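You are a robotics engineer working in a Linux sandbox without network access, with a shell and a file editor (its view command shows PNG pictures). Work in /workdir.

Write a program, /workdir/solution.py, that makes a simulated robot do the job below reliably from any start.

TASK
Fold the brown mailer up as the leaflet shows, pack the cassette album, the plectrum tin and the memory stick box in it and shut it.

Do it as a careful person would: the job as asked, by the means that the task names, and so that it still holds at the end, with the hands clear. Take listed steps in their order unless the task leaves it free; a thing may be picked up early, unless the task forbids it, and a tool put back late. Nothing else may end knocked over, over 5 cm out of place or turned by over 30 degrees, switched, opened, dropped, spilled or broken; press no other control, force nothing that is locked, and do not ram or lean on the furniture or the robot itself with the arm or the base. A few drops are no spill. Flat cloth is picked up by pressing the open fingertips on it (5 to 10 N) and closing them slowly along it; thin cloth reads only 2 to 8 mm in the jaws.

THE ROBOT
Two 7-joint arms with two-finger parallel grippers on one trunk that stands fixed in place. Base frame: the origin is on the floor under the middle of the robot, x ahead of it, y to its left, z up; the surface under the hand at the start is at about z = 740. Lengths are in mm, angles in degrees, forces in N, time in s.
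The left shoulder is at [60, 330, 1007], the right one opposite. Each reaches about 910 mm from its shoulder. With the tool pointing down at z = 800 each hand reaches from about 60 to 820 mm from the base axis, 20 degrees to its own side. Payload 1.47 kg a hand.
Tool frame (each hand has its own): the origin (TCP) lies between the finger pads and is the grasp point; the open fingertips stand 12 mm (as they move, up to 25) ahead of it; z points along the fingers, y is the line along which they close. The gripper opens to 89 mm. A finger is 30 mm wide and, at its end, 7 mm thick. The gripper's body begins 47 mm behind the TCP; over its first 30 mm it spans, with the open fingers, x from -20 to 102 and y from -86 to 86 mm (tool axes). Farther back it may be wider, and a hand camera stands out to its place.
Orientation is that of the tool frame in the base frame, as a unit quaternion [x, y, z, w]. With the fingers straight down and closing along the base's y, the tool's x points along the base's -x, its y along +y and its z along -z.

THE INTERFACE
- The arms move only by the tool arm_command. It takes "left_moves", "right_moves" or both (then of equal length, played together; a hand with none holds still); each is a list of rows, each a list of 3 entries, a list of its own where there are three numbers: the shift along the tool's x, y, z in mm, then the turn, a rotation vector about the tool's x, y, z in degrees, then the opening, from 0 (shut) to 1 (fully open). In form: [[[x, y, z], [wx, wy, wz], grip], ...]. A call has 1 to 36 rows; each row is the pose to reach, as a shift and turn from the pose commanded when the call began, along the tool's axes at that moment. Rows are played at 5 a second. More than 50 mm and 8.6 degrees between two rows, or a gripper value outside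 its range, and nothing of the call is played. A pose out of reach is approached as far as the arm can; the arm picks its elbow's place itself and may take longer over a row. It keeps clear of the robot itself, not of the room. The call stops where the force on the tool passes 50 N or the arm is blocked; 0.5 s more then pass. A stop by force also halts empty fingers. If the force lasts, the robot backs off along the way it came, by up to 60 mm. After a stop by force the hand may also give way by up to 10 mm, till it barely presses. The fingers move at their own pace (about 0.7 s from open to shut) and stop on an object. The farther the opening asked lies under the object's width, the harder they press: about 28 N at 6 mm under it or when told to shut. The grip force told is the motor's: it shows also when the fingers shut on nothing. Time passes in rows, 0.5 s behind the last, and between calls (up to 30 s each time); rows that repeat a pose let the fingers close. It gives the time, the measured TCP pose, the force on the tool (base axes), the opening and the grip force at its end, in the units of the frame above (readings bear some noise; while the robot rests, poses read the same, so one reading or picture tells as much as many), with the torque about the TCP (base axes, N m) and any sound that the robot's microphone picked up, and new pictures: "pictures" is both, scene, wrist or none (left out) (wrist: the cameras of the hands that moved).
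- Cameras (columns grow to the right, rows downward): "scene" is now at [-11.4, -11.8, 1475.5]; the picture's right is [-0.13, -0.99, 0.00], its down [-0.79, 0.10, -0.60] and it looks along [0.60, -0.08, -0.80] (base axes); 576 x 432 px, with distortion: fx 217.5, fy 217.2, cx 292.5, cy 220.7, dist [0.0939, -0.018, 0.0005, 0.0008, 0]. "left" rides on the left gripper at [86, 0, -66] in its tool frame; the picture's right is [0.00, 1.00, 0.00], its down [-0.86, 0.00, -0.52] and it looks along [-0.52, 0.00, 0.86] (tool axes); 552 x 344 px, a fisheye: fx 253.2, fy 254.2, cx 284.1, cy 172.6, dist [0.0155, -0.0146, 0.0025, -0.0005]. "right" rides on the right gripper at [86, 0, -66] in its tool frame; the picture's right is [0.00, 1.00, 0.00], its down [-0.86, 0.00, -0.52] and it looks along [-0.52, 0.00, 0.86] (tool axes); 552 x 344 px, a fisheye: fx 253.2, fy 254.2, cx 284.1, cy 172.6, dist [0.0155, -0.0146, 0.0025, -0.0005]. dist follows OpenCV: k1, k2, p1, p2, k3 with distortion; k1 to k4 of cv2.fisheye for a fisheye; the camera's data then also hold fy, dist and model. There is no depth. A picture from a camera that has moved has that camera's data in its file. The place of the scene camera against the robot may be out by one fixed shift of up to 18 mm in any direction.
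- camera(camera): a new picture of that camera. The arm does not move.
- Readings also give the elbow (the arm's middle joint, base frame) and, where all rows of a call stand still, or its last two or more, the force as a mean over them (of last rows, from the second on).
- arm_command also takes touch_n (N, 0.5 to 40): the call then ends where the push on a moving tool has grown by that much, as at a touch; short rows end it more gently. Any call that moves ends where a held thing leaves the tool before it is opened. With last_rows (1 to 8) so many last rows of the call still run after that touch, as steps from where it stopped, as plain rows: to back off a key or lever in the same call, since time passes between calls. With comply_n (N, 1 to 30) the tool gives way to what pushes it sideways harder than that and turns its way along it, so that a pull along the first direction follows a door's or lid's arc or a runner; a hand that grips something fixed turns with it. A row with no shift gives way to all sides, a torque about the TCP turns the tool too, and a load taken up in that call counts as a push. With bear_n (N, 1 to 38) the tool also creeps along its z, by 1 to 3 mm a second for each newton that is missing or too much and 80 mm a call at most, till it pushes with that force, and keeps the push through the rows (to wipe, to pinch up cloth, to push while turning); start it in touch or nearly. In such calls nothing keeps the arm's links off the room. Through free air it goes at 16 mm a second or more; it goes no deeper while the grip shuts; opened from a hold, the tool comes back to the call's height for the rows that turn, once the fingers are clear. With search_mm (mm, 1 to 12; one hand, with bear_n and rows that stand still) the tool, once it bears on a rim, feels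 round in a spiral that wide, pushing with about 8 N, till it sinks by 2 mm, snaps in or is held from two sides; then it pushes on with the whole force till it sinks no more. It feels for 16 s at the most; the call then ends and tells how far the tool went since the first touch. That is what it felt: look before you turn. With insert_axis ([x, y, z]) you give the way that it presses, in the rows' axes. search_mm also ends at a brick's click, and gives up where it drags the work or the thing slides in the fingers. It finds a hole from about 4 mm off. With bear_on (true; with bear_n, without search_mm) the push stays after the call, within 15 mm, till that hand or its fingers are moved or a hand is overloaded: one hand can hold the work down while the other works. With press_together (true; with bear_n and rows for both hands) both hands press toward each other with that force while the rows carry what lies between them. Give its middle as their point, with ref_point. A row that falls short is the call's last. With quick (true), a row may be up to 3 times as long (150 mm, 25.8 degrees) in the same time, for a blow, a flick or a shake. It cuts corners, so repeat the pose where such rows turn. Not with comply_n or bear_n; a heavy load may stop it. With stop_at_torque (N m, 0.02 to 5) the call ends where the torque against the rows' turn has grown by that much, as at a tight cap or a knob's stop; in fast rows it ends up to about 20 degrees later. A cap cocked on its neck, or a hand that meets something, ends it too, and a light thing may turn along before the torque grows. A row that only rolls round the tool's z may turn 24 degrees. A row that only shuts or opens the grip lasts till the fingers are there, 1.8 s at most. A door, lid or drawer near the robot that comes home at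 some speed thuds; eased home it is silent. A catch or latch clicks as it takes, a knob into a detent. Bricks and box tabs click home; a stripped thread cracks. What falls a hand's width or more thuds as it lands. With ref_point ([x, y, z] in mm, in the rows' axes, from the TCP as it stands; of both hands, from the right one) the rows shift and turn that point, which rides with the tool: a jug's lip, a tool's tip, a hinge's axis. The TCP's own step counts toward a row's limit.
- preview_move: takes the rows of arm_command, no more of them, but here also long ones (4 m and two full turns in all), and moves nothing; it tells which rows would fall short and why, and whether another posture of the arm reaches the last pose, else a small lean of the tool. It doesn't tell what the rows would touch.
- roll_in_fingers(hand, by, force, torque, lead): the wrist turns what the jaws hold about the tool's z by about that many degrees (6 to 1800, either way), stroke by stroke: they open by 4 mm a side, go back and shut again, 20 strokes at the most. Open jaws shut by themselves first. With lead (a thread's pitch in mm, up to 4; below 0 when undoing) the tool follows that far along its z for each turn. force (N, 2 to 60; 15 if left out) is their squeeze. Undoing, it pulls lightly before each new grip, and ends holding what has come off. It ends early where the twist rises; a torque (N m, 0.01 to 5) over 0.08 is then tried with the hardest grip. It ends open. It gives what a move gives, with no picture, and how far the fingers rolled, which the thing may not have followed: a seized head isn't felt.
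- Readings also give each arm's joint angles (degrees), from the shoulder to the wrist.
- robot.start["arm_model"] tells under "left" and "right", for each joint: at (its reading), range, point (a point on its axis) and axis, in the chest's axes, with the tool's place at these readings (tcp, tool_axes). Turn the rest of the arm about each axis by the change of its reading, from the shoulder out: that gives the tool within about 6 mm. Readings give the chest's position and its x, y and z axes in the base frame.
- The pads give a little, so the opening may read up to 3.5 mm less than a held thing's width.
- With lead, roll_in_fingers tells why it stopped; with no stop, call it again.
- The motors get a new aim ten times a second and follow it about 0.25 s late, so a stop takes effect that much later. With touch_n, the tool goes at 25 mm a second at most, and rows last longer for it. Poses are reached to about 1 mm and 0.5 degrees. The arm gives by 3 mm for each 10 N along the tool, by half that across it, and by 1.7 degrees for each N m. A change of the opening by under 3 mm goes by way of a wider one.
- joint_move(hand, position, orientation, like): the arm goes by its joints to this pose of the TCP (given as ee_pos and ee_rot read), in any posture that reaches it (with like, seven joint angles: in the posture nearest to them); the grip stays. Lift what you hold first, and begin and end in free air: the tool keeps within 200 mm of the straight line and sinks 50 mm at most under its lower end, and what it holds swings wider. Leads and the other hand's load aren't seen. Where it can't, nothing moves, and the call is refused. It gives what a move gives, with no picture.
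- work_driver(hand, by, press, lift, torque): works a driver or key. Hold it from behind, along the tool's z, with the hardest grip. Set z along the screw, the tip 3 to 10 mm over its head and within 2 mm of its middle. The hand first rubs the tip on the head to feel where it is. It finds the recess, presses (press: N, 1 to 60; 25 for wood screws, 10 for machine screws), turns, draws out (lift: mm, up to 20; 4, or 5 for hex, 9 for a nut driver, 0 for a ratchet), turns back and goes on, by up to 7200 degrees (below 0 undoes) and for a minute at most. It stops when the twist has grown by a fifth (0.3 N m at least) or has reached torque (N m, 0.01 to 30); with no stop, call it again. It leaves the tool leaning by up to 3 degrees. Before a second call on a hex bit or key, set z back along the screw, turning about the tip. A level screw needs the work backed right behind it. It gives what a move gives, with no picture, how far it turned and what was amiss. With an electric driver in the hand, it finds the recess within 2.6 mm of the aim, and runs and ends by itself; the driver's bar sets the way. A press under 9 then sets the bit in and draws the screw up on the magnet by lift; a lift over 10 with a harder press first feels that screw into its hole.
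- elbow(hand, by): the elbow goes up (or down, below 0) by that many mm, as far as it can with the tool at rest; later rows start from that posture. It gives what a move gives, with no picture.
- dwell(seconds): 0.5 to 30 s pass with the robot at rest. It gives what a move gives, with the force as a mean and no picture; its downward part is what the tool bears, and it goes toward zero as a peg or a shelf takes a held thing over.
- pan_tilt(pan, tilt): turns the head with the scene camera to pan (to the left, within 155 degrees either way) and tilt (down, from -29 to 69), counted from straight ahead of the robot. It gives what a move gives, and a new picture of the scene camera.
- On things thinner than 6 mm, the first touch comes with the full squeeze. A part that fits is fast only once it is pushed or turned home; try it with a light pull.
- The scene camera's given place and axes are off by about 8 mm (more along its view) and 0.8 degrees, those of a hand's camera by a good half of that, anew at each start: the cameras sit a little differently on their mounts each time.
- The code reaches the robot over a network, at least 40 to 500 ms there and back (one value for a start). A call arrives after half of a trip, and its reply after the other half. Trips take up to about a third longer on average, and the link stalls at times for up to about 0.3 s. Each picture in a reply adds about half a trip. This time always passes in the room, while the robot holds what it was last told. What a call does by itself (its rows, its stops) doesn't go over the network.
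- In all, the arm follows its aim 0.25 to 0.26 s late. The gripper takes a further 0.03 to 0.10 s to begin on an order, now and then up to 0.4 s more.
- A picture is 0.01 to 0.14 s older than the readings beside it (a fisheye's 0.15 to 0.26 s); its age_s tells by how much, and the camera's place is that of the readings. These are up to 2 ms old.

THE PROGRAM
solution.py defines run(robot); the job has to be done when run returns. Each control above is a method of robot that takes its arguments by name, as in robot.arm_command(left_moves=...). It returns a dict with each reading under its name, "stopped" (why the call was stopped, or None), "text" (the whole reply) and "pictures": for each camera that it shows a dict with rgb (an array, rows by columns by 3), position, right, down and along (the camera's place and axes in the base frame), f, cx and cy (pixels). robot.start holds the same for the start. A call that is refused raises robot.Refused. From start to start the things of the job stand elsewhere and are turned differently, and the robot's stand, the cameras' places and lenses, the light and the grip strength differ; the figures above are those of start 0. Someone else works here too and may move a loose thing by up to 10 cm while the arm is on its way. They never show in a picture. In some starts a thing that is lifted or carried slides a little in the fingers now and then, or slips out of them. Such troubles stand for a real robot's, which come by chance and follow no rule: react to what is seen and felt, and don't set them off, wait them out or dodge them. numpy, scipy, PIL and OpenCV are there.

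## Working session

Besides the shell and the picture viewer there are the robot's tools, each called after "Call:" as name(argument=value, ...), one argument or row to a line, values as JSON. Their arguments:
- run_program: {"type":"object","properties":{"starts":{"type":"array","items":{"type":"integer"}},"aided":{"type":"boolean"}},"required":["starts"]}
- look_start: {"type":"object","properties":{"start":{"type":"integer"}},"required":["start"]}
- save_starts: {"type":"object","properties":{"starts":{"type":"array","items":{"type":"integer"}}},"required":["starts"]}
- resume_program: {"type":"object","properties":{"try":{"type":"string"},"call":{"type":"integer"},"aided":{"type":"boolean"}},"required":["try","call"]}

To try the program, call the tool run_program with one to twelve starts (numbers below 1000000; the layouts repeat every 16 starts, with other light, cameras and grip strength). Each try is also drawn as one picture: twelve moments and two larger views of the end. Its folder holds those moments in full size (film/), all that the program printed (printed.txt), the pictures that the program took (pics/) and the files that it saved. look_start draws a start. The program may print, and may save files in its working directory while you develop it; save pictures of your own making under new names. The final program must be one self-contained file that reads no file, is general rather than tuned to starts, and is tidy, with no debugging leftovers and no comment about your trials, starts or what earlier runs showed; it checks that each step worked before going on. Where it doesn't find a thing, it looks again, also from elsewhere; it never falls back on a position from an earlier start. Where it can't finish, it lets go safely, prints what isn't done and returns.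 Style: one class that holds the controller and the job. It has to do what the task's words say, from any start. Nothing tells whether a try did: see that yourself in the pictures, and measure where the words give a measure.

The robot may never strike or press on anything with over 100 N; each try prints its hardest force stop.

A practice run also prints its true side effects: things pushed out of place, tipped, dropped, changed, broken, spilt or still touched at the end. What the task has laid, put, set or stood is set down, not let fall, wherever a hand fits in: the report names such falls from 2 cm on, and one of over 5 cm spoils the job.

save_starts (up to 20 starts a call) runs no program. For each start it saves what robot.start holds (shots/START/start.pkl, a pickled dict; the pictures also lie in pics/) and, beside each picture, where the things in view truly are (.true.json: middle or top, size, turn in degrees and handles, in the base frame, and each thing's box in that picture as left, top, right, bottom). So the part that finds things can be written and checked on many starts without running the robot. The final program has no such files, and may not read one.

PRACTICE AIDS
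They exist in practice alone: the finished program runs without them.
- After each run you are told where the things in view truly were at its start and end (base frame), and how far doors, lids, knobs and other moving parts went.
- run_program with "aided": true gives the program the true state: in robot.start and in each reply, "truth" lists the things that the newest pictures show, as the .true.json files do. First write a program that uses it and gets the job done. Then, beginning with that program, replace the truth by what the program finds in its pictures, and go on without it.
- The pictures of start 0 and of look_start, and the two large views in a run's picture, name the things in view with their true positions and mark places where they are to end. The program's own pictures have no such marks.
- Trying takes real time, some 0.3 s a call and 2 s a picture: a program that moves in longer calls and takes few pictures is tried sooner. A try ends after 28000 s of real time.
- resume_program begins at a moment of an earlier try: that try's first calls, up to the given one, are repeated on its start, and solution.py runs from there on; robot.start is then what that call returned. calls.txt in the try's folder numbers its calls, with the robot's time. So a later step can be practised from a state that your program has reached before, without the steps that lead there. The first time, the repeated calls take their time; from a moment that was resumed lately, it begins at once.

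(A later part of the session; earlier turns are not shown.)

```bash
cd /workdir && cat src/job.py
```

```text
    # --------------------------------------------------------------- folding

    def pry(self, hand, hinge, out, length, axes, angle=42):
        """Raises a flat panel by pushing the fingertips against its free edge."""
        def edge(radius, slope):
            return self.at(hinge + out * (radius * cos(slope) + 15) + (radius * sin(slope) + 0.3) * W, axes)

        self.approach(hand, hinge + out * (length + 22) + 7 * W, axes)
        radius = length - 4
        self.move(hand, [edge(length + 6, -0.5), edge(length, -0.5), edge(radius, 0)], step=2, rest=4)
        for _ in range(3):
            missing = 10.5 - self.force(hand) @ out
            if missing < 1.2:
                break
            radius -= min(4.0, 0.7 * missing)
            self.move(hand, [edge(radius, 0)], step=2, rest=4)
        self.note('pry', radius - length, self.force(hand), self.fingertip(hand))
        self.move(hand, [edge(radius, slope) for slope in np.linspace(0, angle, 31)[1:]], rest=5)
        self.note('top', self.force(hand), self.fingertip(hand))
        self.move(hand, [self.shifted(hand, out * (length * (1 - cos(angle)) + 14))], step=8)

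    def fold_over(self, hand, hinge, out, length, axes, start, peak, press=0):
        """Pushes a raised panel over to the peak angle, holds it there and lets it come back."""
        below = min(0.2 * length, max(3.0, length * sin(start)))

        def beside(angle):
            height = max(1.0, length * sin(angle) + MID - below * (1 - angle / 600))
            return self.at(hinge + out * (length * cos(angle) + MID * sin(angle) + 14.5) + height * W, axes)

        def upon(angle, gap=0.0):
            along, normal = out * cos(angle) + W * sin(angle), out * sin(angle) - W * cos(angle)
            return self.at(hinge + MID * W + 0.8 * length * along + (MID + gap) * normal + 15 * out, axes)

        first = hinge + out * (length + 22) + 4 * W
        if np.linalg.norm(self.fingertip(hand) - first) > length:
            self.approach(hand, first, axes)
        else:
            self.move(hand, [self.at(first, axes)], step=12)
        self.move(hand, [beside(angle) for angle in np.linspace(8, 85, 12)]
                  + [upon(angle) for angle in np.linspace(95, peak, 9)], step=8, rest=4)
        if press:
            self.note('before', self.force(hand), self.fingertip(hand), look=True)
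            self.load(hand, press * W)
        self.wait(SET_TIME)
        self.note('peak', self.force(hand), self.fingertip(hand), look=True)
        self.move(hand, [upon(angle, 2) for angle in np.linspace(peak, 78, 8)], step=12)
        self.lift(hand)

    def fold_wing(self, s):
        hinge, held = np.array([77.0 * s, 194, 0]), np.array([-22 * s, 158, CARD])
        lean = np.clip((np.linalg.norm(self.homeward(HAND[s], hinge - 22 * s * U)) - 665) / 3, 0, 25)
        axes = tool(s * U, -V, lean)
        self.hold_down(HAND[-s], held, tool(V, self.homeward(HAND[-s], held), 28), -3 * s * U)
        hinge[2] += 7 * sin(lean)
        if self.folds[f'{HAND[s]} wing'] < 12:
            self.pry(HAND[s], hinge, s * U, 67.5, axes)
        self.fold_over(HAND[s], hinge, s * U, 67.5, axes, 17, 164)

    def pry_front(self):
        self.hold_down('left', [0, 5, CARD], tool(V, V / 3 - U, 28), 4 * V)
        self.pry('right', np.array([20, -HALF_DEPTH, 0]), -V, WALL, tool(V))

    def on_wing(self, s, back, lid):
        """The pose of a hand that has pinched a wing by its root, straight from above, and moves with the lid."""
        slope = self.folds['back'] + self.folds['lid']
        root = apply(panels({'back': back, 'lid': lid})['lid'][0], [77 * s, 158, CARD + 1 + 15 * abs(sin(slope))])
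        return self.at(root, rot(U, back + lid - slope) @ tool(V), 3)

    def swing(self, s, first, last):
        """The poses in which a hand on a wing swings the back wall and keeps the lid level."""
        return [self.on_wing(s, angle, -min(angle, 137))
                for angle in np.linspace(first, last, 2 + int(abs(last - first) / 6))]

    def draw_back(self, s, angle):
        """Pinches a wing and draws the back wall to an angle by it."""
        hand, back, lid = HAND[s], self.folds['back'], self.folds['lid']
        self.approach(hand, apply(panels(self.folds)['lid'][0], [75 * s, 158, 0]) + 55 * W, tool(V), 40)
        self.move(hand, [self.on_wing(s, back, lid)], step=6, rest=2)
        self.set_jaws(hand, 0)
        if self.last[f'{hand}_opening'] < 1.5:
            raise Mishap('the fingers missed the wing')
        self.move(hand, [self.on_wing(s, back, each) for each in np.linspace(lid, -back, 5)]
                  + self.swing(s, back, angle), rest=2)

    def swing_back(self, s, peak, end):
        """Folds the back wall over to the peak angle, holds it there, brings it back and lets go."""
        self.draw_back(s, peak)
        self.wait(SET_TIME)
        self.note('peak', self.force(HAND[s]), self.fingertip(HAND[s]))
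        self.move(HAND[s], self.swing(s, peak, end), rest=4)
        self.load(HAND[s], W)
        self.set_jaws(HAND[s], 40)

    def nearer_wing(self):
        return min(HAND, key=lambda s: np.linalg.norm(self.homeward(HAND[s], [77 * s, 158, 0])))

    def raise_back(self):
        s = self.nearer_wing()
        held = np.array([-40 * s, -37, CARD])
        self.hold_down(HAND[-s], held, tool(-s * U, self.homeward(HAND[-s], held), 28))
        self.swing_back(s, 163, 92)
        self.folds.update(back=78, lid=-86)

    def hold_side(self, s):
        """Holds the mailer by a flat side wall, with the fingers apart so that it cannot turn."""
        self.hold_down(HAND[s], [140 * s, 0, CARD], tool(s * U, s * U, 25), opening=76)

    def hold_base(self, s):
        self.hold_down(HAND[s], [25 * s, -5, CARD], tool(V, s * U - 0.4 * V, 13), 2 * s * U)

    def raise_front(self):
        self.hold_side(-1)
        self.fold_over('right', np.array([-30, -HALF_DEPTH, 0]), -V, WALL, tool(V), 17, 152, 14)
        self.folds['front'] = 86

    def tuck_ear(self, s, f):
        """Sweeps the ear of a standing wall round into the box.

        The push begins low down: a higher one would tip the wall and wedge the ear.
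        """
        hand, wall = HAND[s], 'back' if f > 0 else 'front'
        name, (top, lean) = f'{hand} {wall} ear', (18, 35) if f > 0 else (31, 14)
        axes = tool(V, s * U, lean)

        def touching(angle, gap=0.0):
            height = np.interp(angle, [45, 85], [6.5 + 7 * sin(lean), top])
            if angle < 0:
                return np.array([s * (125 + 0.3 * angle), f * (HALF_DEPTH + 16.5 - 52 * sin(angle)), height + 1])
            return against({wall: self.folds[wall], name: angle}, name, s * np.interp(angle, [45, 85], [125, 121]),
                           f * (HALF_DEPTH + height), axes, gap)

        self.hold_side(-s)
        start, peak = min(self.folds[name] - 20, 20), 146 if self.folds[name] < 30 else 155
        self.approach(hand, touching(max(start, -70)) + 4 * f * V, axes)
        self.move(hand, [self.at(touching(angle), axes) for angle in np.arange(peak, start, -10)[::-1]],
                  step=10, rest=2)
        self.wait(SET_TIME)
        self.note('peak', self.force(hand), self.force(HAND[-s]), self.last[f'{HAND[-s]}_opening'])
        self.move(hand, [self.at(touching(angle, 1), axes) for angle in np.linspace(peak, 85, 7)[1:]], step=12)

    def straighten_front(self):
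        """Nudges the front wall upright again; its crease then keeps it there."""
        axes = tool(V, -U, 10)
        self.hold_side(1)
        self.approach('left', np.array([-65, -HALF_DEPTH - 48, 50]), axes)
        self.move('left', [self.at([-65, -HALF_DEPTH - 12, 50], axes)], step=6, rest=3)
        self.move('left', [self.shifted('left', -15 * V)], step=6)

    def straighten_back(self):
        s = -1 if np.linalg.norm(self.homeward('left', [-77, 100, 0])) < 620 else self.nearer_wing()
        self.hold_side(-s)
        self.swing_back(s, 102, 94)

    def hold_for_side(self, s, lifting):
        """Holds the mailer from the far side: by the finished wall, else by the base or the flat wall."""
        if self.rolled(-s):
            self.hold_down(HAND[-s], [-85 * s, -10, WALL + CARD], tool(-s * U, -s * U, 25))
        elif lifting:
            self.hold_base(-s)
        else:
            self.hold_side(-s)

    def rolled(self, s):
        return s in self.seated and self.folds[f'{HAND[s]} outer'] > 82

    def pry_side(self, s):
        self.hold_for_side(s, lifting=True)
        self.pry(HAND[s], np.array([166.7 * s, 0, 0]), s * U, 77.3, tool(s * U), 55)

    def roll_side(self, s):
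        """Stands a side wall up, rolls its inner wall over the ears and pinches it home."""
        hand, heard = HAND[s], self.clicks

        def touching(outer, roll, along, opening, lean):
            """The pose in which the inner finger lies so far along the inner wall, at these folds."""
            place = panels({f'{hand} outer': outer, f'{hand} roll': roll})[f'{hand} inner'][0]
            slope = outer + roll
            axes = rot(U, np.interp(slope, [90, 170], [0, 20])) @ tool(V, s * U, lean)
            if slope < 90:
                point = apply(place, [244 * s, -10, 0]) - (74 - along) * W
                point[2] = max(point[2], 4)
            else:
                point = apply(place, [(170 + along) * s, -10, 0])
            point[2] += 15 * axes[2, 0] * np.interp(slope, [180, 250], [1, 0])
            back = np.interp(slope, [130, 180, 200], [5, 3, 0])
            outward = axes[:, 1] * np.sign(s * axes[0, 1])
            return self.at(point + (back + opening / 2) * outward, axes, opening)

        def play(keys, count, **options):
            """Moves through so many poses between these sets of arguments for touching."""
            keys = np.array(keys, float)
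            rows = np.column_stack([np.interp(np.linspace(0, len(keys) - 1, count), range(len(keys)), column)
                                    for column in keys.T])
            rows[:, 3] = 4 * np.round(rows[:, 3] / 4)
            return self.move(hand, [touching(*row) for row in rows], rows[:, 3], step=12, **options)

        self.hold_for_side(s, lifting=False)
        self.approach(hand, np.array([260 * s, -10, 5]), tool(V, s * U, 20))
        halfway = 36, 70, 22, 0, 24
        play([(0, 10, 44, 0, 20), (0, 26, 44, 0, 20), (6, 46, 30, 0, 20), (17, 68, 22, 0, 24), halfway], 16)
        play([halfway, (66, 60, 26, 0, 16), (91, 58, 44, 32, 5), (91, 74, 51, 52, 0), (91, 89, 50, 64, 0)], 24)
        for first in (0, 60, 75):
            keys = [(90, 90 + down, 50, 12 - down / 30 + 50 * cos(down), 0) for down in range(first, 91, 15)]
            if not play(keys, 3 * len(keys), rest=3):
                break
        self.note('d', self.force(hand), self.force(HAND[-s]), self.last[f'{hand}_opening'], self.last[f'{hand}_grasp_force'], look=True)
        self.seat_tabs(s, heard)
        self.folds.update({f'{hand} outer': 90, f'{hand} roll': 180})

    def seat_tabs(self, s, heard):
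        """With a rolled wall between the jaws, presses its top with the palm until the tabs click.

        The ear of a leaning back wall props that top up; then the other hand draws the wall upright.
        """
        hand, helper = HAND[s], HAND[-s]

        def press(*pushes):
            for push in pushes:
                self.load(hand, push * W)
                self.note('load', self.force(hand), self.fingertip(hand), self.last[f'{hand}_opening'], self.force(helper))
                if self.clicks > heard:
                    self.seated.add(s)
                    break
            self.move(hand, [pose(self.measured(hand)[:3, 3], self.aim[hand][:3, :3])], step=5)
            return s in self.seated

        self.move(hand, [self.shifted(hand, -6 * W)], step=2, rest=4)
        if not press(24, 31):
            self.let_go()
            self.draw_back(-s, 92)
            for opening in (8, 3, 8):
                self.set_jaws(hand, opening)
                if press(24, 31, 37, 42):
                    break
                self.set_jaws(hand, 0)
            self.load(helper, W)
            self.set_jaws(helper, 40)
            self.lift(helper)
        self.set_jaws(hand, 44)

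    def fold_box(self):
        """Folds the flat blank into an open box."""
        def stands(name, least):
            return lambda: self.folds[name] >= least

        ears = {wall: {f'{hand} {wall} ear': (-45, 10) for hand in SIDE} for wall in ('front', 'back')}
        for s, hand in HAND.items():
            name = f'{hand} wing'
            self.achieve(f'folding the {name}', partial(self.fold_wing, s), {name: (0, 130)}, stands(name, 78))
        self.achieve('lifting the front wall', self.pry_front, {'front': (0, 50)}, stands('front', 9))
        self.achieve('raising the back wall', self.raise_back,
                     {'back': (0, 110), 'lid': (-120, 30), 'flap': (-25, 25), **ears['back']},
                     lambda: self.folds['back'] > 62 and self.folds['lid'] < -62)
        self.achieve('raising the front wall', self.raise_front, {'front': (0, 115), **ears['front']},
                     stands('front', 70))
        for s, hand in HAND.items():
            for f, wall in ((-1, 'front'), (1, 'back')):
                name = f'{hand} {wall} ear'
                self.achieve(f'turning the {name} in', partial(self.tuck_ear, s, f),
                             {wall: (55, 105), name: (-45, 125)}, stands(name, 62))
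        self.achieve('straightening the front wall', self.straighten_front, {'front': (55, 110)},
                     stands('front', 84), 2, needed=False)
        self.achieve('straightening the back wall', self.straighten_back, {'back': (55, 110), 'lid': (-115, -55)},
                     stands('back', 79), 2, needed=False)
        for s in (-1, 1):
            outer, roll = f'{HAND[s]} outer', f'{HAND[s]} roll'
            self.achieve(f'lifting the {HAND[s]} wall', partial(self.pry_side, s), {roll: (0, 70)}, stands(roll, 14))
            self.achieve(f'rolling the {HAND[s]} wall', partial(self.roll_side, s),
                         {outer: (0, 100), 'back': (70, 100), 'front': (70, 100)},
                         partial(self.rolled, s), 1)
        self.let_go()
        self.look({'lid': (-120, -40)})
```

```bash
cd /workdir && cat src/head.py src/arm.py
```

```text
"""Folds the brown mailer, packs the three things in it and shuts it.

Most places are given in the mailer's own frame: the origin lies on the table
under the middle of the base panel, u runs to the right, v toward the lid and
w up. Lengths are in mm, angles in degrees, forces in N.
"""
from collections import Counter, defaultdict, namedtuple
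from functools import partial
from itertools import product

import cv2
import numpy as np
from scipy.ndimage import binary_dilation, binary_erosion, binary_opening
from scipy.optimize import least_squares
from scipy.spatial import cKDTree
from scipy.spatial.transform import Rotation

U, V, W = np.eye(3)
HAND = {1: 'right', -1: 'left'}          # the hand that works on each side
SIDE = {'right': 1, 'left': -1}
OPEN = 89.0                              # widest opening of the jaws
ALOFT = 105.0                            # height at which things are carried
CARD = 3.0                               # thickness of the card
MID = CARD / 2                           # the creases lie in its middle
WALL = 75.0                              # height of the walls
HALF_DEPTH = 56.5                        # creases of the front and back wall
CELL = 4.0                               # size of a cell in maps of the table
MAP = np.moveaxis(np.mgrid[100:1000:CELL, -700:700:CELL], 0, -1)
MOUNT_ERROR = {'scene': [15] * 3 + [1] * 3, 'left': [5] * 3 + [0.5] * 3, 'right': [5] * 3 + [0.5] * 3}
SET_TIME = 5.0                           # a crease held this long keeps more of its fold
SURE = 0.28                              # the least quality of a thing's outline that is believed
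SHOWING = 750.0                          # the least area of a thing's colour that shows in the box, in mm2
BROWN = np.array([149, 118, 83])         # the card's colour in plain light
DARK = 3.9                               # log brightness under which the grippers lie
# How far out from the middle the knuckles pass low over the table, along v.
SWEEP = (-125, -50, -25, 25, 50, 125, 175, 250), (205, 280, 345, 345, 280, 235, 192, 192)

# A way in which a thing rests: its size, its printed top face, its place in the
# box (u, v, turn, w), the leans of the hand that may take it, and how far behind
# that place it comes down until it is past the tin's top.
Stance = namedtuple('Stance', 'colour size face berth leans behind', defaults=[0])
# A way to take a thing: the hand, its pose in the thing's frame, and the thing's pose in the box.
Grasp = namedtuple('Grasp', 'hand pose berth kind')
THINGS = {
    'plectrum tin': [Stance('white', (62, 42, 16), (53, 35), (0, -12, 90, 3), (8, 18, 28))],
    'memory stick box': [Stance('blue', (85, 40, 16), (84, 39), (0, -5, 0, 19), (4, 18, 32))],
    'cassette album': [Stance('orange', (109, 17, 69), (109, 17), (0, 28.5, 0, 3), (4, 16, 28), 5),
                       Stance('orange', (109, 69, 17), (109, 69), (0, 0, 0, 35), (4, 18, 32))]}


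class Mishap(Exception):
    """A step has not gone as it should."""


def sin(degrees):
    return np.sin(np.radians(degrees))


def cos(degrees):
    return np.cos(np.radians(degrees))


def unit(vector):
    vector = np.asarray(vector, float)
    return vector / np.linalg.norm(vector)


def rot(axis, degrees):
    return Rotation.from_rotvec(unit(axis) * np.radians(degrees)).as_matrix()


def pose(position, rotation):
    matrix = np.eye(4)
    matrix[:3, :3], matrix[:3, 3] = rotation, position
    return matrix


def apply(matrix, points):
    return np.asarray(points, float) @ matrix[:3, :3].T + matrix[:3, 3]


def tool(camera, toward=U, lean=0.0):
    """Tool axes: fingers down, wrist leaning one way, hand camera on one side."""
    z = -sin(lean) * unit(toward) - cos(lean) * W
    x = unit(camera - z * (z @ camera))
    return np.column_stack([x, np.cross(z, x), z])


def ahead(opening):
    """How far the fingertips stand ahead of the TCP."""
    return np.sqrt(55 ** 2 - (opening / 2 - 9) ** 2) - 29.9


def crease(point, axis, degrees):
    turn, point = rot(axis, degrees), np.array([*point, MID])
    return pose(point - turn @ point, turn)


def panels(folds):
    """Each panel's placement and flat outline for a dict of fold angles."""
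    def angle(name):
        return folds.get(name, 0.0)

    def mirrored(points, s, f=1):
        return [(s * u, f * v) for u, v in points]

    def strip(half, near, far):
        return [(-half, near), (half, near), (half, far), (-half, far)]

    ear = [(85, 60), (133, 60), (137, 64), (137, 114), (112, 128), (85, 130)]
    wing = [(77, 133), (97, 138), (118, 150), (133, 165), (144.5, 181), (144.5, 211), (77, 234)]
    flap = [(73.5, 241.5), (73.5, 290), (67, 305), (52, 311.5)]
    found = {'base': (np.eye(4), strip(88, -HALF_DEPTH, HALF_DEPTH))}
    for f, wall in ((-1, 'front'), (1, 'back')):
        place = crease((0, f * HALF_DEPTH), f * U, angle(wall))
        found[wall] = place, strip(85, f * HALF_DEPTH, f * (HALF_DEPTH + WALL))
        for s, side in HAND.items():
            name = f'{side} {wall} ear'
            found[name] = place @ crease((s * 85, 0), -s * V, angle(name)), mirrored(ear, s, f)
    lid = found['back'][0] @ crease((0, 131.5), U, angle('lid'))
    found['lid'] = lid, strip(77, 131.5, 241.5)
    found['flap'] = lid @ crease((0, 241.5), U, angle('flap')), flap + mirrored(flap[::-1], -1)
    for s, side in HAND.items():
        roll = angle(f'{side} roll') / 2
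        outer = crease((s * 88.2, 0), -s * V, angle(f'{side} outer'))
        top = outer @ crease((s * 163.3, 0), -s * V, roll)
        found[f'{side} wing'] = (lid @ crease((s * 77, 0), -s * V, angle(f'{side} wing')),
                                 mirrored(wing, s))
        found[f'{side} outer'] = outer, mirrored([(88, -58), (163.3, -58), (163.3, 58), (88, 58)], s)
        found[f'{side} top'] = top, mirrored([(163.3, -54), (170.1, -54), (170.1, 54), (163.3, 54)], s)
        found[f'{side} inner'] = (top @ crease((s * 170.1, 0), -s * V, roll),
                                  mirrored([(170.1, -54), (244, -51), (244, 51), (170.1, 54)], s))
    return found


def against(folds, name, u, v, axes, gap=0.0):
    """Where the shut fingertips stand to touch a panel's outer face at (u, v)."""
    place = panels(folds)[name][0]
    normal = -place[:3, 2]
    x, y, z = np.abs(axes.T @ normal)
    return apply(place, [u, v, 0]) + normal * (15 * x + max(4 * y, 7 * y - 2 * z) + gap)


class MailerJob:
    """The controller of both arms, the seeing and the steps of the job."""

    def __init__(self, robot):
        self.robot = robot
        self.last = robot.start
        self.model = robot.start['arm_model']
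        self.chest = pose(robot.start['chest position'], np.array(robot.start['chest axes']).T)
        self.aim = {hand: self.measured(hand) for hand in SIDE}
        self.grip = {hand: OPEN for hand in SIDE}
        self.frame = level(380, 0, -90, 740)     # the mailer's frame in the base frame
        self.mounts = {camera: np.zeros(6) for camera in MOUNT_ERROR}
        self.gains = {camera: np.ones(3) for camera in MOUNT_ERROR}
        self.folds = defaultdict(float)  # fold angles as last seen
        self.clear = 210.0               # fingertip height for travel
        self.holding = set()             # the hands that press on the mailer
        self.carried = None              # the hand that holds a thing, and the thing's width
        self.tried = Counter()           # how often each kind of grasp has been tried
        self.seated = set()              # the sides whose tabs have clicked home
        self.clicks = 0                  # clicks heard so far

    # ------------------------------------------------------------ kinematics

    def shoulder(self, hand):
        return apply(self.chest, self.model[hand]['point'][0])

    def homeward(self, hand, point):
        """The level way from a point of the mailer's frame to a hand's shoulder, in the mailer's axes."""
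        return (apply(np.linalg.inv(self.frame), self.shoulder(hand)) - point) * [1, 1, 0]

    def forward(self, hand, joints):
        """The TCP's pose and the joints' places and axes."""
        model, chain, points, axes = self.model[hand], self.chest, [], []
        directions = np.array([unit(axis) for axis in model['axis']])
        turns = Rotation.from_rotvec(directions * np.radians(joints - model['at'])[:, None])
        for point, axis, turn in zip(np.array(model['point']), directions, turns.as_matrix()):
            points.append(apply(chain, point))
            axes.append(chain[:3, :3] @ axis)
            chain = chain @ pose(point - turn @ point, turn)
        return chain @ pose(model['tcp'], np.array(model['tool_axes']).T), np.array(points), np.array(axes)

    def inverse(self, hand, goal, joints):
        """Joint angles for a pose, elbow up, and by how much they miss it."""
        low, high = np.array(self.model[hand]['range']).T
        joints = np.array(joints, float)
        for count in range(60):
            tcp, points, axes = self.forward(hand, joints)
            error = np.r_[(goal[:3, 3] - tcp[:3, 3]) / 300,
                          Rotation.from_matrix(goal[:3, :3] @ tcp[:3, :3].T).as_rotvec()]
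            jacobian = np.vstack([np.cross(axes, tcp[:3, 3] - points).T / 300, axes.T])
            solver = jacobian.T @ np.linalg.inv(jacobian @ jacobian.T + 1e-3 * np.eye(6))
            upright = np.zeros(7)
            upright[2] = -0.15 * np.radians(joints[2]) * (count < 35)
            step = np.degrees(solver @ (error - jacobian @ upright) + upright)
            step *= min(1, 20 / (np.abs(step).max() + 1e-9))
            joints = np.clip(joints + step, low + 4, high - 4)
            if np.abs(step).max() < 0.02:
                break
        return joints, 300 * np.linalg.norm(error)

    def posture(self, hand, goal):
        """The plainest posture that reaches a pose, and by how much it misses."""
        wrist = goal[:3, 3] - 240 * goal[:3, 2] - self.shoulder(hand)
        bearing = SIDE[hand] * np.degrees(np.arctan2(wrist[1], wrist[0]))
        tried = [self.inverse(hand, goal, [bearing, 0, 0, 90, 0, bend, roll])
                 for bend in (80, 20) for roll in (0, 110, -110)]

        def cost(solution):
            q, miss = solution
            return 50 * miss + abs(q[2]) + 0.5 * abs(q[4]) + 0.2 * abs(q[6]) + max(0, 20 - q[5])
        return min(tried, key=cost)

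    # ---------------------------------------------------------------- motion

    def measured(self, hand):
        return pose(self.last[f'{hand}_ee_pos'], Rotation.from_quat(self.last[f'{hand}_ee_rot']).as_matrix())

    def force(self, hand):
        """Force on the tool, in the mailer's axes."""
        return self.frame[:3, :3].T @ self.last.get(f'{hand}_mean force', self.last[f'{hand}_force'])

    def fingertip(self, hand):
        """Where the fingertips are, in the mailer's frame."""
        reach = ahead(max(0.0, self.last[f'{hand}_opening']))
        return apply(np.linalg.inv(self.frame) @ self.measured(hand), reach * W)

    def at(self, point, axes, opening=0.0):
        """The TCP pose that puts the fingertips at a point of the mailer's frame."""
        return self.frame @ pose(np.asarray(point, float) - ahead(opening) * axes[:, 2], axes)

    def shifted(self, hand, shift):
        goal = self.aim[hand].copy()
        goal[:3, 3] += self.frame[:3, :3] @ shift
        return goal

    def call(self, control, **arguments):
        """Uses a control of the robot; tells whether it was stopped."""
        try:
            self.last = control(**arguments)
        except self.robot.Refused as refusal:
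            raise Mishap(f'a move was refused: {refusal}') from None
        self.clicks += sum(line.count('click') for line in self.last['text'].splitlines() if line.startswith('heard'))
        if self.last['stopped']:
            self.aim = {hand: self.measured(hand) for hand in SIDE}
        return bool(self.last['stopped'])

    def move_both(self, paths, step=30, turn=7, rest=0, openings=None, may_stop=False, **options):
        """Takes each hand along straight lines through its list of poses.

        An opening is one value for a hand's whole path or one for each pose.
        """
        rows = {hand: [] for hand in paths}
        start = {hand: self.aim[hand] for hand in paths}
        grips = {hand: np.broadcast_to((openings or {}).get(hand, self.grip[hand]), len(paths[hand]))
                 for hand in paths}
        for index, goals in enumerate(zip(*paths.values())):
            changes = {hand: (goal[:3, 3] - start[hand][:3, 3],
                              Rotation.from_matrix(start[hand][:3, :3].T @ goal[:3, :3]).as_rotvec())
                       for hand, goal in zip(paths, goals)}
            count = max(max(np.linalg.norm(shift) / step, np.degrees(np.linalg.norm(twist)) / turn, 1)
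                        for shift, twist in changes.values())
            for hand, (shift, twist) in changes.items():
                for part in np.linspace(0, 1, int(np.ceil(count)) + 1)[1:]:
                    turned = start[hand][:3, :3] @ Rotation.from_rotvec(part * twist).as_matrix()
                    rows[hand].append((pose(start[hand][:3, 3] + part * shift, turned), grips[hand][index]))
                start[hand] = rows[hand][-1][0]
        for listed in rows.values():
            listed += listed[-1:] * rest
        for first in range(0, max(map(len, rows.values())), 36):
            moves = {}
            for hand, listed in rows.items():
                steps = [(np.linalg.inv(self.aim[hand]) @ goal, grip) for goal, grip in listed[first:first + 36]]
                moves[f'{hand}_moves'] = [
                    [each[:3, 3].tolist(), Rotation.from_matrix(each[:3, :3]).as_rotvec(degrees=True).tolist(),
                     float(grip / OPEN)] for each, grip in steps]
                self.aim[hand], self.grip[hand] = listed[first:first + 36][-1]
            if self.call(self.robot.arm_command, **moves, **options):
                if may_stop or 'touch_n' in options or 'held thing left' in self.last['stopped']:
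                    return True
                raise Mishap(f"an arm was stopped: {self.last['stopped']}")
        return False

    def move(self, hand, poses, opening=None, **options):
        """Moves one hand; tells whether a touch or a slip ended the move."""
        return self.move_both({hand: poses}, openings=None if opening is None else {hand: opening}, **options)

    def set_jaws(self, hand, opening):
        if opening != self.grip[hand]:
            self.move(hand, [self.aim[hand]], opening, rest=2)

    def wait(self, seconds):
        self.call(self.robot.dwell, seconds=seconds)

    def lift(self, hand):
        rise = self.clear - self.fingertip(hand)[2]
        if rise > 10:
            self.move(hand, [self.shifted(hand, min(rise, 20) * W), self.shifted(hand, rise * W)], step=40)

    def fly(self, hand, goal):
        """Goes through free air to a pose, in the plainest posture."""
        joints, miss = self.posture(hand, goal)
        if miss > 3:
            raise Mishap(f'a place is out of the reach of the {hand} arm')
        if self.call(self.robot.joint_move, hand=hand, position=goal[:3, 3].tolist(), like=joints.tolist(),
                     orientation=Rotation.from_matrix(goal[:3, :3]).as_quat().tolist()):
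            raise Mishap(f"an arm was stopped: {self.last['stopped']}")
        self.aim[hand] = goal

    def within_reach(self, hand, goal, span=660):
        """A pose in free air, drawn toward the shoulder as far as the arm's length asks."""
        wrist = goal[:3, 3] - 240 * goal[:3, 2] - self.shoulder(hand)
        excess = np.hypot(*wrist[:2]) - np.sqrt(span ** 2 - wrist[2] ** 2)
        return pose(goal[:3, 3] - max(0, excess) * unit(wrist * [1, 1, 0]), goal[:3, :3])

    def approach(self, hand, point, axes, opening=0.0):
        """Up, across and down to a fingertip point."""
        self.lift(hand)
        above = self.at([*point[:2], max(self.clear, point[2] + 50)], axes, opening)
        self.fly(hand, self.within_reach(hand, above, 685))
        if point[2] < self.clear - 70:
            self.move(hand, [self.at(point + 60 * W, axes, opening)], opening, rest=1)
        else:
            self.set_jaws(hand, opening)
        self.move(hand, [self.at(point, axes, opening)], step=12)
        if np.linalg.norm(self.fingertip(hand) - point) > 8:
            self.aim[hand] = self.measured(hand)
            raise Mishap(f'the {hand} hand could not get to its place')

    def park(self, hand, out=250):
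        """Takes a hand up to its own side, from where its camera sees the mailer."""
        s = SIDE[hand]
        goal = self.within_reach(hand, self.at([s * out, 10, 260], tool(s * U, s * U, 20)))
        if np.abs(self.aim[hand] - goal)[:3].dot([100, 100, 100, 1]).max() > 25:
            self.lift(hand)
            self.fly(hand, goal)

    def load(self, hand, wanted):
        """Shifts the aim of a hand in touch, step by step, until it bears the wanted force."""
        inward = self.homeward(hand, self.fingertip(hand))
        softness = min(0.7, 0.6 * (np.linalg.norm(inward) / 500) ** 2)
        inward = unit(inward)
        across = np.cross(W, inward)
        give = softness * (0.5 * np.outer(inward, inward) + 0.7 * np.outer(across, across) + 0.55 * np.outer(W, W)
                           - 0.24 * (np.outer(inward, W) + np.outer(W, inward)))
        for _ in range(6):
            missing = wanted - self.force(hand)
            if np.linalg.norm(missing) < 2.5:
                break
            self.move(hand, [self.shifted(hand, -give @ missing)], step=2.5, rest=3, may_stop=True)

    def hold_down(self, hand, point, axes, brace=(0, 0, 0), opening=0.0):
        """Presses the fingertips on a point of the card and leaves them there."""
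        point = np.asarray(point, float) + (15 * abs(axes[2, 0]) + 5 * abs(axes[2, 1])) * W
        if hand in self.holding and np.linalg.norm(self.fingertip(hand) - point) < 12:
            if self.force(hand)[2] < 20:
                self.load(hand, 28 * W + brace)
            return
        if self.holding:
            self.let_go()
            self.look()
        self.park(HAND[-SIDE[hand]])
        self.approach(hand, point + 6 * W, axes, opening)
        if not self.move(hand, [self.shifted(hand, -14 * W)], step=1.5, touch_n=3):
            raise Mishap('the holding hand met nothing')
        self.holding.add(hand)
        self.load(hand, 28 * W + brace)
        self.look()
        if np.linalg.norm(self.fingertip(hand) - point) > 12:
            raise Mishap('the mailer was not where it had been seen')

    def let_go(self):
        """Eases the push of the holding hand off and lifts it."""
        while self.holding:
            hand = self.holding.pop()
            self.move(hand, [self.measured(hand)], step=4)
            self.lift(hand)

    def withdraw(self):
        """Takes both hands off the work after a mishap; a held thing is set down where it is."""
        if self.carried:
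            hand = self.carried[0]
            self.move(hand, [self.shifted(hand, -self.fingertip(hand)[2] * W)], step=4, touch_n=3)
            self.carried = None
        for hand in sorted(SIDE, key=self.holding.__contains__):
            self.move(hand, [self.measured(hand)], step=4)
            if self.last[f'{hand}_opening'] > 1.5:
                self.set_jaws(hand, np.clip(self.last[f'{hand}_opening'] + 30, 40, OPEN))
            self.lift(hand)
        self.holding.clear()

    def achieve(self, what, step, ranges, done, tries=3, needed=True):
        """Does a step and looks at the creases that it moves, until it has worked."""
        for _ in range(tries):
            if done():
                return
            try:
                step()
            except Mishap as mishap:
                print(f'{what}: {mishap}')
                self.withdraw()
            self.look(ranges)
        if needed and not done():
            raise Mishap(f'{what} did not work')
```

```bash
cd /workdir && cat src/see.py src/place.py src/optics.py
```

```text
    # ---------------------------------------------------------------- seeing

    def view(self, camera):
        """A new picture, with its colours and the camera's place corrected as far as they are known."""
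        return self.prepared(camera, self.robot.camera(camera=camera)['pictures'][camera])

    def prepared(self, camera, picture):
        rgb = np.float32(picture['rgb'] * self.gains[camera])
        told = pose(picture['position'], np.column_stack([picture[axis] for axis in ('right', 'down', 'along')]))
        return self.corrected({**picture, 'camera': camera, 'picture': picture, 'rgb': rgb, 'told': told,
                               'brown': brownness(rgb), 'light': np.log(rgb[..., 0] + 15)}, self.mounts[camera])

    @staticmethod
    def corrected(view, mount):
        turn = Rotation.from_rotvec(mount[3:], degrees=True).as_matrix()
        return {**view, 'place': view['told'] @ pose(mount[:3], turn)}

    def from_above(self, view, image):
        """One of a picture's images as a map of the table's plane."""
        return sample(view[image], project(view, np.dstack([MAP, np.full(MAP.shape[:2], self.frame[2, 3])])))

    def search(self, view, turns):
        """Finds the mailer's place roughly, trying it turned by these angles; tells how well it fits."""
        grey = np.percentile(view['brown'], 25)
        brown = np.nan_to_num(np.clip((self.from_above(view, 'brown') - grey) * 2 - 0.25, 0, 1))
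        eye, best = view['place'][:3, 3], (-1, None)
        reach = int(480 / CELL)
        brown = cv2.copyMakeBorder(brown, *[reach] * 4, cv2.BORDER_CONSTANT)
        for turn in turns:
            frame = self.frame @ pose(0 * W, rot(W, turn))
            shape = np.zeros((2 * reach + 1,) * 2, np.uint8)
            for place, outline in panels(self.folds).values():
                corners = apply(frame @ place, np.c_[outline, [MID] * len(outline)])
                shadow = eye + (corners - eye) * ((frame[2, 3] - eye[2]) / (corners[:, 2:] - eye[2]))
                cv2.fillPoly(shape, [np.int32(np.round((shadow - frame[:3, 3])[:, 1::-1] / CELL + reach))], 1)
            around = cv2.dilate(shape, np.ones((9, 9))) - shape
            scores = cv2.matchTemplate(brown, np.float32(shape / shape.sum() - around / around.sum()), cv2.TM_CCORR)
            if scores.max() > best[0]:
                frame[:2, 3] = MAP[np.unravel_index(scores.argmax(), scores.shape)]
                best = scores.max(), frame
        self.frame = best[1]
        return best[0]

    def edges(self, view, folds, names=None):
        """Points of the card's edges that a camera should see, against the room or against other card."""
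        found = panels(folds)
        placed = [(self.frame @ place, outline) for place, outline in found.values()]
        eye, parts = view['place'][:3, 3], []
        for index, (name, (place, outline)) in enumerate(zip(found, placed)):
            if names is None or name in names:
                flat, out = rim(outline, 6, 2)
                points = apply(place, np.c_[flat, [MID] * len(flat)])
                out = out @ place[:3, :2].T
                across = np.cross(np.cross(out, place[:3, 2]), points - eye)
                across *= np.sign((across * out).sum(1, keepdims=True)) / np.linalg.norm(across, axis=1, keepdims=True)
                face = MID + MID * np.sign(across @ place[:3, 2])
                parts.append((np.full(len(flat), index), np.c_[flat, face], apply(place, np.c_[flat, face]), across))
        owner, flat, points, across = map(np.concatenate, zip(*parts))
        pixel = np.linalg.norm(points - eye, axis=1, keepdims=True) / view['f'] * across
        inside, outside, beyond = (first_hit(placed, eye, points + step * pixel) for step in (-2.5, 1, 3))
        normals = np.array([place[:3, 2] for place, _ in placed])
        free = (outside < 0) & (beyond < 0)
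        upon = (outside >= 0) & (outside == beyond) & (np.abs((normals[owner] * normals[outside]).sum(1)) < 0.85)
        keep = (inside == owner) & (free | upon)
        pixels = project(view, points[keep])
        normal = project(view, (points + pixel)[keep]) - pixels
        return {'owner': owner[keep], 'flat': flat[keep], 'free': free[keep], 'pixels': pixels,
                'normal': normal / np.linalg.norm(normal, axis=1, keepdims=True)}

    @staticmethod
    def contrast(view, edges, reach):
        """How like each edge the picture looks, at steps of half a pixel across it."""
        steps = np.arange(-reach - 1.5, reach + 1.6, 0.5)
        line = edges['pixels'][:, None] + steps[:, None] * edges['normal'][:, None]
        along = edges['normal'][:, None, ::-1] * [1, -1]
        brown, light = (sum(sample(view[image], line + side * along) for side in (-1, 0, 1)) / 3
                        for image in ('brown', 'light'))
        against_room = (brown[:, 1:-5] - brown[:, 5:-1]) * (brown[:, :-6] > 0.45)
        against_card = np.abs(light[:, 1:-5] - light[:, 5:-1]) * (np.minimum(brown[:, :-6], brown[:, 6:]) > 0.5)
        against_room, against_card = np.nan_to_num([against_room, against_card])
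        return np.where((edges['free'] & (against_room.max(1) > 0.2))[:, None], against_room, against_card)

    def matches(self, view, reach):
        """The edges that are found within some pixels of their places, moved to where they are found."""
        edges = self.edges(view, self.folds)
        if not len(edges['owner']):
            return {**edges, 'weight': np.zeros(0), 'miss': np.zeros(0)}
        contrast = self.contrast(view, edges, reach)
        steps = np.arange(-reach, reach + 0.1, 0.5)
        peak = (contrast * np.exp(-(steps / reach) ** 2)).argmax(1)
        near = np.abs(steps - steps[peak, None]) <= 1
        strength = contrast[np.arange(len(peak)), peak]
        share = np.maximum(contrast - 0.6 * strength[:, None], 0) * near + 1e-9
        miss = share @ steps / share.sum(1)
        weight = np.clip(strength / 0.15 - 0.7, 0, 1) * np.where(edges['free'], 1, 0.5) * (np.abs(steps[peak]) < reach)
        return {**edges, 'pixels': edges['pixels'] + miss[:, None] * edges['normal'], 'weight': weight, 'miss': miss}

    def fit(self, views, names=(), cameras=(), reaches=(5, 3, 2)):
        """Refines the mailer's place, the named folds and the named cameras' mounts on the pictures' edges."""
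        expected = np.r_[self.frame[:2, 3], heading(self.frame), [self.folds.get(name, 0) for name in names],
                         np.zeros(6 * len(cameras))]
        spread = np.r_[50, 50, 20, [8] * len(names), np.ravel([MOUNT_ERROR[camera] for camera in cameras])]
        values = np.r_[expected[:3 + len(names)], np.ravel([self.mounts[camera] for camera in cameras])]

        def adopt(values):
            self.frame = level(*values[:3], self.frame[2, 3])
            self.folds.update(zip(names, values[3:]))
            self.mounts.update(zip(cameras, values[3 + len(names):].reshape(-1, 6)))
            return [self.corrected(view, self.mounts[view['camera']]) for view in views]

        def misses(values):
            seen, result = adopt(values), []
            places = self.frame @ np.array([place for place, _ in panels(self.folds).values()])
            for view, edges in zip(seen, found):
                own = places[edges['owner']]
                points = np.einsum('nij,nj->ni', own[:, :3, :3], edges['flat']) + own[:, :3, 3]
                result.append(((project(view, points) - edges['pixels']) * edges['normal']).sum(1) * edges['weight'])
            return np.r_[np.concatenate(result), (values - expected) / spread]

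        for reach in reaches:
            found = [self.matches(view, reach) for view in adopt(values)]
            values = least_squares(misses, values, loss='cauchy', f_scale=reach / 4, x_scale='jac', max_nfev=8).x
        return [self.matches(view, 2) for view in adopt(values)]

    def agreement(self, views, folds):
        """How many of the edges that these folds would show are in the pictures, less those that are not."""
        worths = []
        for view in views:
            edges = self.edges(view, folds)
            if len(edges['owner']):
                found = (self.contrast(view, edges, 2) * np.exp(-(np.arange(-2, 2.1, 0.5) / 2.5) ** 2)).max(1)
                worth = np.where(edges['free'], np.clip(found / 0.3, 0, 1) - 0.5, np.clip(found / 0.15, 0, 1) - 0.3)
                a, b = cKDTree(edges['pixels']).query_pairs(2.5, output_type='ndarray').T
                twins = ((edges['owner'][a] != edges['owner'][b])
                         & (np.abs((edges['normal'][a] * edges['normal'][b]).sum(1)) > 0.9))
                worth[np.union1d(a[twins], b[twins])] /= 2
                worths.append(worth[sample(view['light'], edges['pixels'][None])[0] > DARK])
        return np.concatenate(worths + [np.zeros(1)])

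    def look(self, ranges=()):
        """Sees where the mailer is, and at which angle within its range each named crease stands."""
        ranges = dict(ranges)
        free = [hand for hand in SIDE if hand not in self.holding and hand not in (self.carried or ())]
        for hand in free:
            self.park(hand)
        views = [self.view(camera) for camera in ['scene', *free]]
        best = self.interpret(views, ranges)
        if best[0] < 0.15:
            self.search(views[0], range(-32, 33, 4))
            best = max(best, self.interpret(views, ranges), key=lambda found: found[0])
        quality, self.frame, self.folds = best
        self.note('look', quality, ranges)
        if quality < 0:
            raise Mishap('the mailer does not look as it should')

    def interpret(self, views, ranges):
        """Fits the mailer's place and folds to pictures; gives how well, the place and the folds."""
        self.fit(views, reaches=(9, 5, 3))
        for name, (low, high) in ranges.items():
            self.folds[name] = max(np.arange(low, high + 1, 3.5),
                                   key=lambda angle: self.agreement(views, {**self.folds, name: angle}).sum())
        self.fit(views, list(ranges))
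        return self.agreement(views, self.folds).mean(), self.frame.copy(), self.folds.copy()

    # ------------------------------------------------------------- the table

    def footprint(self, view, margin):
        """The cells of the table's map that the mailer covers or hides."""
        eye, cells = view['place'][:3, 3], np.zeros(MAP.shape[:2], np.uint8)
        for place, outline in panels(self.folds).values():
            corners = apply(self.frame @ place, np.c_[outline, [MID] * len(outline)])
            shadow = eye + (corners - eye) * ((self.frame[2, 3] - eye[2]) / (corners[:, 2:] - eye[2]))
            cv2.fillPoly(cells, [np.int32(np.round((shadow[:, :2] - MAP[0, 0])[:, ::-1] / CELL))], 1)
        return cv2.distanceTransform(1 - cells, cv2.DIST_L2, 5) * CELL <= margin

    def bare_table(self, view):
        """Maps of the bare table top and of the mailer on it."""
        shade = np.log(cv2.blur(np.nan_to_num(self.from_above(view, 'rgb')), (2, 2)) + 8)
        mailer = self.footprint(view, 14)
        ring = self.footprint(view, 50) & ~mailer
        shade -= np.median(shade[ring], axis=0)
        light = shade.mean(-1)
        even = cv2.morphologyEx(light, cv2.MORPH_GRADIENT, np.ones((3, 3))) < 0.16
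        like = np.uint8(even & (np.ptp(shade, axis=-1) < 0.3) & ~mailer)
        labels = cv2.connectedComponents(cv2.morphologyEx(like, cv2.MORPH_OPEN, np.ones((2, 2))), connectivity=4)[1]
        parts = [label for label, count in enumerate(np.bincount(labels[ring]))
                 if label and count > 100 and abs(np.median(light[labels == label])) < 0.35]
        return np.isin(labels, parts), mailer

    def surroundings(self, view):
        """Maps of the distance to the nearest other thing and to the table's edge."""
        bare, mailer = self.bare_table(view)
        top = cv2.fillConvexPoly(np.zeros(bare.shape, np.uint8), cv2.convexHull(cv2.findNonZero(np.uint8(bare))), 1)
        before = cv2.dilate(np.uint8((np.cumsum(top, axis=0) == 0) & top.any(0)), np.ones((5, 1))) > 0
        things = cv2.morphologyEx(np.uint8(~(bare | mailer | before)), cv2.MORPH_OPEN, np.ones((5, 5)))
        labels = cv2.connectedComponents(things)[1]
        things = cv2.erode(things * (np.bincount(labels.ravel())[labels] > 70), np.ones((3, 3)))
        return [cv2.distanceTransform(each, cv2.DIST_L2, 5) * CELL for each in (1 - things, top)]

    def headroom(self, view):
        """A map of the distance to the album, which stands high enough to meet the knuckles."""
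        for stance, place in self.spot(view, 'cassette album'):
            offsets = (MAP - place[:2, 3]) @ place[:2, :2]
            return np.linalg.norm(np.maximum(np.abs(offsets) - np.array(stance.size[:2]) / 2, 0), axis=-1)
        return np.full(MAP.shape[:2], np.inf)

    def plan_slide(self, view):
        """A free way for the blank to a place within easy reach that leaves room for the hands."""
        room, support = self.surroundings(view)
        start = np.array([26, 22, 25])
        grid = np.moveaxis(np.indices(2 * start + 1), 0, -1) - start
        places = grid * [10, 10, 3] + [*self.frame[:2, 3], heading(self.frame)]
        middles, turns = places[..., :2] @ [1, 1j] - MAP[0, 0] @ [1, 1j], np.exp(1j * np.radians(places[..., 2]))

        def least(distances, points):
            found = np.full(turns.shape, np.inf)
            for point in np.array(points) @ [1, 1j]:
                cells = np.round((middles + turns * point) / CELL)
                found = np.minimum(found, distances[np.clip(cells.real.astype(int), 0, len(MAP) - 1),
                                                    np.clip(cells.imag.astype(int), 0, MAP.shape[1] - 1)])
            return found

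        around = least(room, np.vstack([rim(outline, 25)[0] for _, outline in panels({}).values()]))
        fingers = least(room, [(s * u, v) for s in HAND for u, v in ((275, -15), (275, 5), (175, 194), (20, -160))])
        knuckles = least(self.headroom(view), [(s * (np.interp(v, *SWEEP) - inset), v) for s in HAND
                                               for v in range(-125, 251, 25) for inset in (0, 30, 60)])
        held = least(support, panels({})['base'][1])
        free = (around >= min(around[tuple(start)] - 1, 10)) & (held >= min(held[tuple(start)] - 5, 20))
        steps = np.where(grid.any(-1), np.inf, 0)
        for count in range(1, 45):
            steps[binary_dilation(steps < count, np.ones((3, 3, 3))) & free & (steps > count)] = count
        cost = (((places - [430, 0, -88]) / [35, 80, 14]) ** 2).sum(-1) + steps / 50
        cost += np.maximum(0, 25 - np.minimum(around, fingers)) ** 2 / 20 + np.maximum(0, 40 - held) ** 2 / 150
        cost += np.maximum(0, 16 - knuckles) ** 2 / 20
        way = [grid.reshape(-1, 3)[cost.argmin()]]
        while way[-1].any():
            near = (np.abs(grid - way[-1]).max(-1) == 1) & (steps < steps[tuple(way[-1] + start)])
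            way.append(min(grid[near], key=np.linalg.norm))
        self.note('place', places[tuple(start)], places[tuple(way[0] + start)], cost.min(), len(way))
        return [places[tuple(each + start)] for each in way[::-1]], cost[tuple(start)] - cost.min()

    def slide_blank(self, way):
        """Presses a hand on each side of the blank, so learns the table's height, and slides it."""
        for s, hand in HAND.items():
            self.approach(hand, np.array([125.0 * s, 0, 30]), tool(V))
            if not self.move(hand, [self.shifted(hand, -60 * W)], step=2, touch_n=3):
                raise Mishap('the fingers did not meet the blank')
        for hand in SIDE:
            self.load(hand, 10 * W)
        self.frame[2, 3] += np.mean([self.fingertip(hand)[2] for hand in SIDE]) - CARD
        self.note('height', self.frame[2, 3], self.fingertip('left'), self.fingertip('right'))
        frames = [level(*each, self.frame[2, 3]) for each in way]
        self.move_both({hand: [frame @ np.linalg.inv(self.frame) @ self.aim[hand] for frame in frames]
                        for hand in SIDE}, step=2, rest=3)
        self.note('slid', self.force('left'), self.force('right'))
        self.frame = frames[-1]
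        tips = [apply(self.frame, self.fingertip(hand)) for hand in SIDE]
        self.move_both({hand: [self.measured(hand), self.shifted(hand, 40 * W)] for hand in SIDE}, step=8)
        return tips

    def balanced(self, view):
        """Learns a camera's colour cast from the flat blank, and gives the picture without it."""
        card = binary_erosion(self.footprint(view, 0), iterations=5) & (self.from_above(view, 'light') > DARK + 0.6)
        if card.sum() > 500:
            gains = self.gains[view['camera']] * BROWN / np.median(self.from_above(view, 'rgb')[card], axis=0)
            self.gains[view['camera']] = np.clip(gains / np.cbrt(gains.prod()), 0.85, 1.18)
        return self.prepared(view['camera'], view['picture'])

    def calibrate(self):
        """Looks at the flat blank from several sides, and so learns how the cameras sit on their mounts."""
        views = []
        for s, hand in HAND.items():
            self.park(HAND[-s])
            for point, camera in (([50 * s, 70, 210], V), ([20 * s, 90, 250], -s * U)):
                self.lift(hand)
                self.fly(hand, self.within_reach(hand, self.at(point, tool(camera))))
                views.append(self.balanced(self.view(hand)))
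            self.park(hand)
        views += [self.view(camera) for camera in MOUNT_ERROR]
        self.fit(views, cameras=tuple(MOUNT_ERROR), reaches=(14, 10, 6, 4, 3, 2))

    def survey(self, turns):
        """Takes both hands out of the way and finds the blank on the table, turning the head if need be."""
        for hand in SIDE:
            self.park(hand, 400)
        for pan in (None, 0, 25, -25):
            if pan is not None:
                self.call(self.robot.pan_tilt, pan=pan, tilt=52)
                turns = range(-180, 180, 4)
            view = self.view('scene')
            self.search(view, turns)
            view = self.balanced(view)
            if self.search(view, (-4, 0, 4)) > 0.4:
                self.fit([view])
                return view
        raise Mishap('the mailer is not to be seen')

    def place_blank(self):
        """Finds the blank, slides it to where both hands reach all of it, and calibrates the cameras on it."""
        view, felt = self.survey(range(-180, 180, 4)), False
        for _ in range(4):
            way, gain = self.plan_slide(view)
            if felt and gain < 1:
                break
            tips = self.slide_blank(way)
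            view = self.survey(range(-40, 41, 4))
            placed = [(self.frame @ place, outline) for place, outline in panels({}).values()]
            if not felt and (first_hit(placed, self.frame[:3, 3] + 1e4 * W, np.array(tips)) >= 0).all():
                felt = True
                self.calibrate()
                view = self.survey([0])
        if not felt:
            raise Mishap("the table's height could not be felt")
        self.look()

def project(view, points):
    """Pixels at which a camera sees points of the base frame."""
    x, y, z = np.moveaxis((points - view['place'][:3, 3]) @ view['place'][:3, :3], -1, 0)
    k = view['dist']
    if view['model'] == 'fisheye':
        radius = np.hypot(x, y) + 1e-9
        angle = np.arctan2(radius, z)
        scale = angle * np.polyval([*k[3::-1], 1], angle ** 2) / radius
        x, y = x * scale, y * scale
    else:
        x, y = x / np.maximum(z, 1), y / np.maximum(z, 1)
        square = np.minimum(x * x + y * y, 4)
        scale = np.polyval([k[4], k[1], k[0], 1], square)
        x, y = (x * scale + 2 * k[2] * x * y + k[3] * (square + 2 * x * x),
                y * scale + 2 * k[3] * x * y + k[2] * (square + 2 * y * y))
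    return np.stack([view['f'] * x + view['cx'], view['fy'] * y + view['cy']], -1)


def sample(image, pixels):
    """The image's values at a grid of pixels; nan outside the picture."""
    pixels = pixels.astype(np.float32)
    return cv2.remap(image, pixels[..., 0], pixels[..., 1], cv2.INTER_LINEAR, borderValue=(np.nan,) * 3)


def brownness(rgb):
    """About 0 for greys and 1 for the card, in light or shade."""
    return 4 * (rgb[..., 0] - rgb[..., 2]) / (rgb.sum(-1) + 30)


def rim(outline, spacing, inset=0.0):
    """Points along a convex outline, and the outward direction at each."""
    corners, points, normals = np.array(outline, float), [], []
    for start, end in zip(corners, np.roll(corners, -1, 0)):
        length = np.linalg.norm(end - start)
        normal = np.array([end[1] - start[1], start[0] - end[0]]) / length
        normal *= np.sign(normal @ (start - corners.mean(0)))
        count = max(1, round((length - 2 * inset) / spacing))
        parts = (inset + (np.arange(count) + 0.5) * (length - 2 * inset) / count) / length
        points.append(start + parts[:, None] * (end - start))
        normals.append(np.tile(normal, (count, 1)))
    return np.vstack(points), np.vstack(normals)


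def first_hit(placed, eye, points):
    """The index of the first panel on the ray through each point; -1 for none."""
    nearest, found = np.full(len(points), np.inf), np.full(len(points), -1)
    for index, (place, outline) in enumerate(placed):
        origin, rays = (eye - place[:3, 3]) @ place[:3, :3], (points - eye) @ place[:3, :3]
        reach = (MID - origin[2]) / (rays[:, 2] + 1e-9)
        corners = np.array(outline, float)
        sides = np.roll(corners, -1, 0) - corners
        offsets = (origin[:2] + reach[:, None] * rays[:, :2])[:, None] - corners
        turns = sides[:, 0] * offsets[..., 1] - sides[:, 1] * offsets[..., 0]
        hit = ((turns >= 0).all(1) | (turns <= 0).all(1)) & (reach > 0) & (reach < nearest)
        nearest[hit], found[hit] = reach[hit], index
    return found


def level(x, y, yaw, z):
    return pose([x, y, z], rot(W, yaw))


def raised(matrix, height):
    return pose(matrix[:3, 3] + height * W, matrix[:3, :3])


def heading(matrix):
    return np.degrees(np.arctan2(matrix[1, 0], matrix[0, 0]))
```

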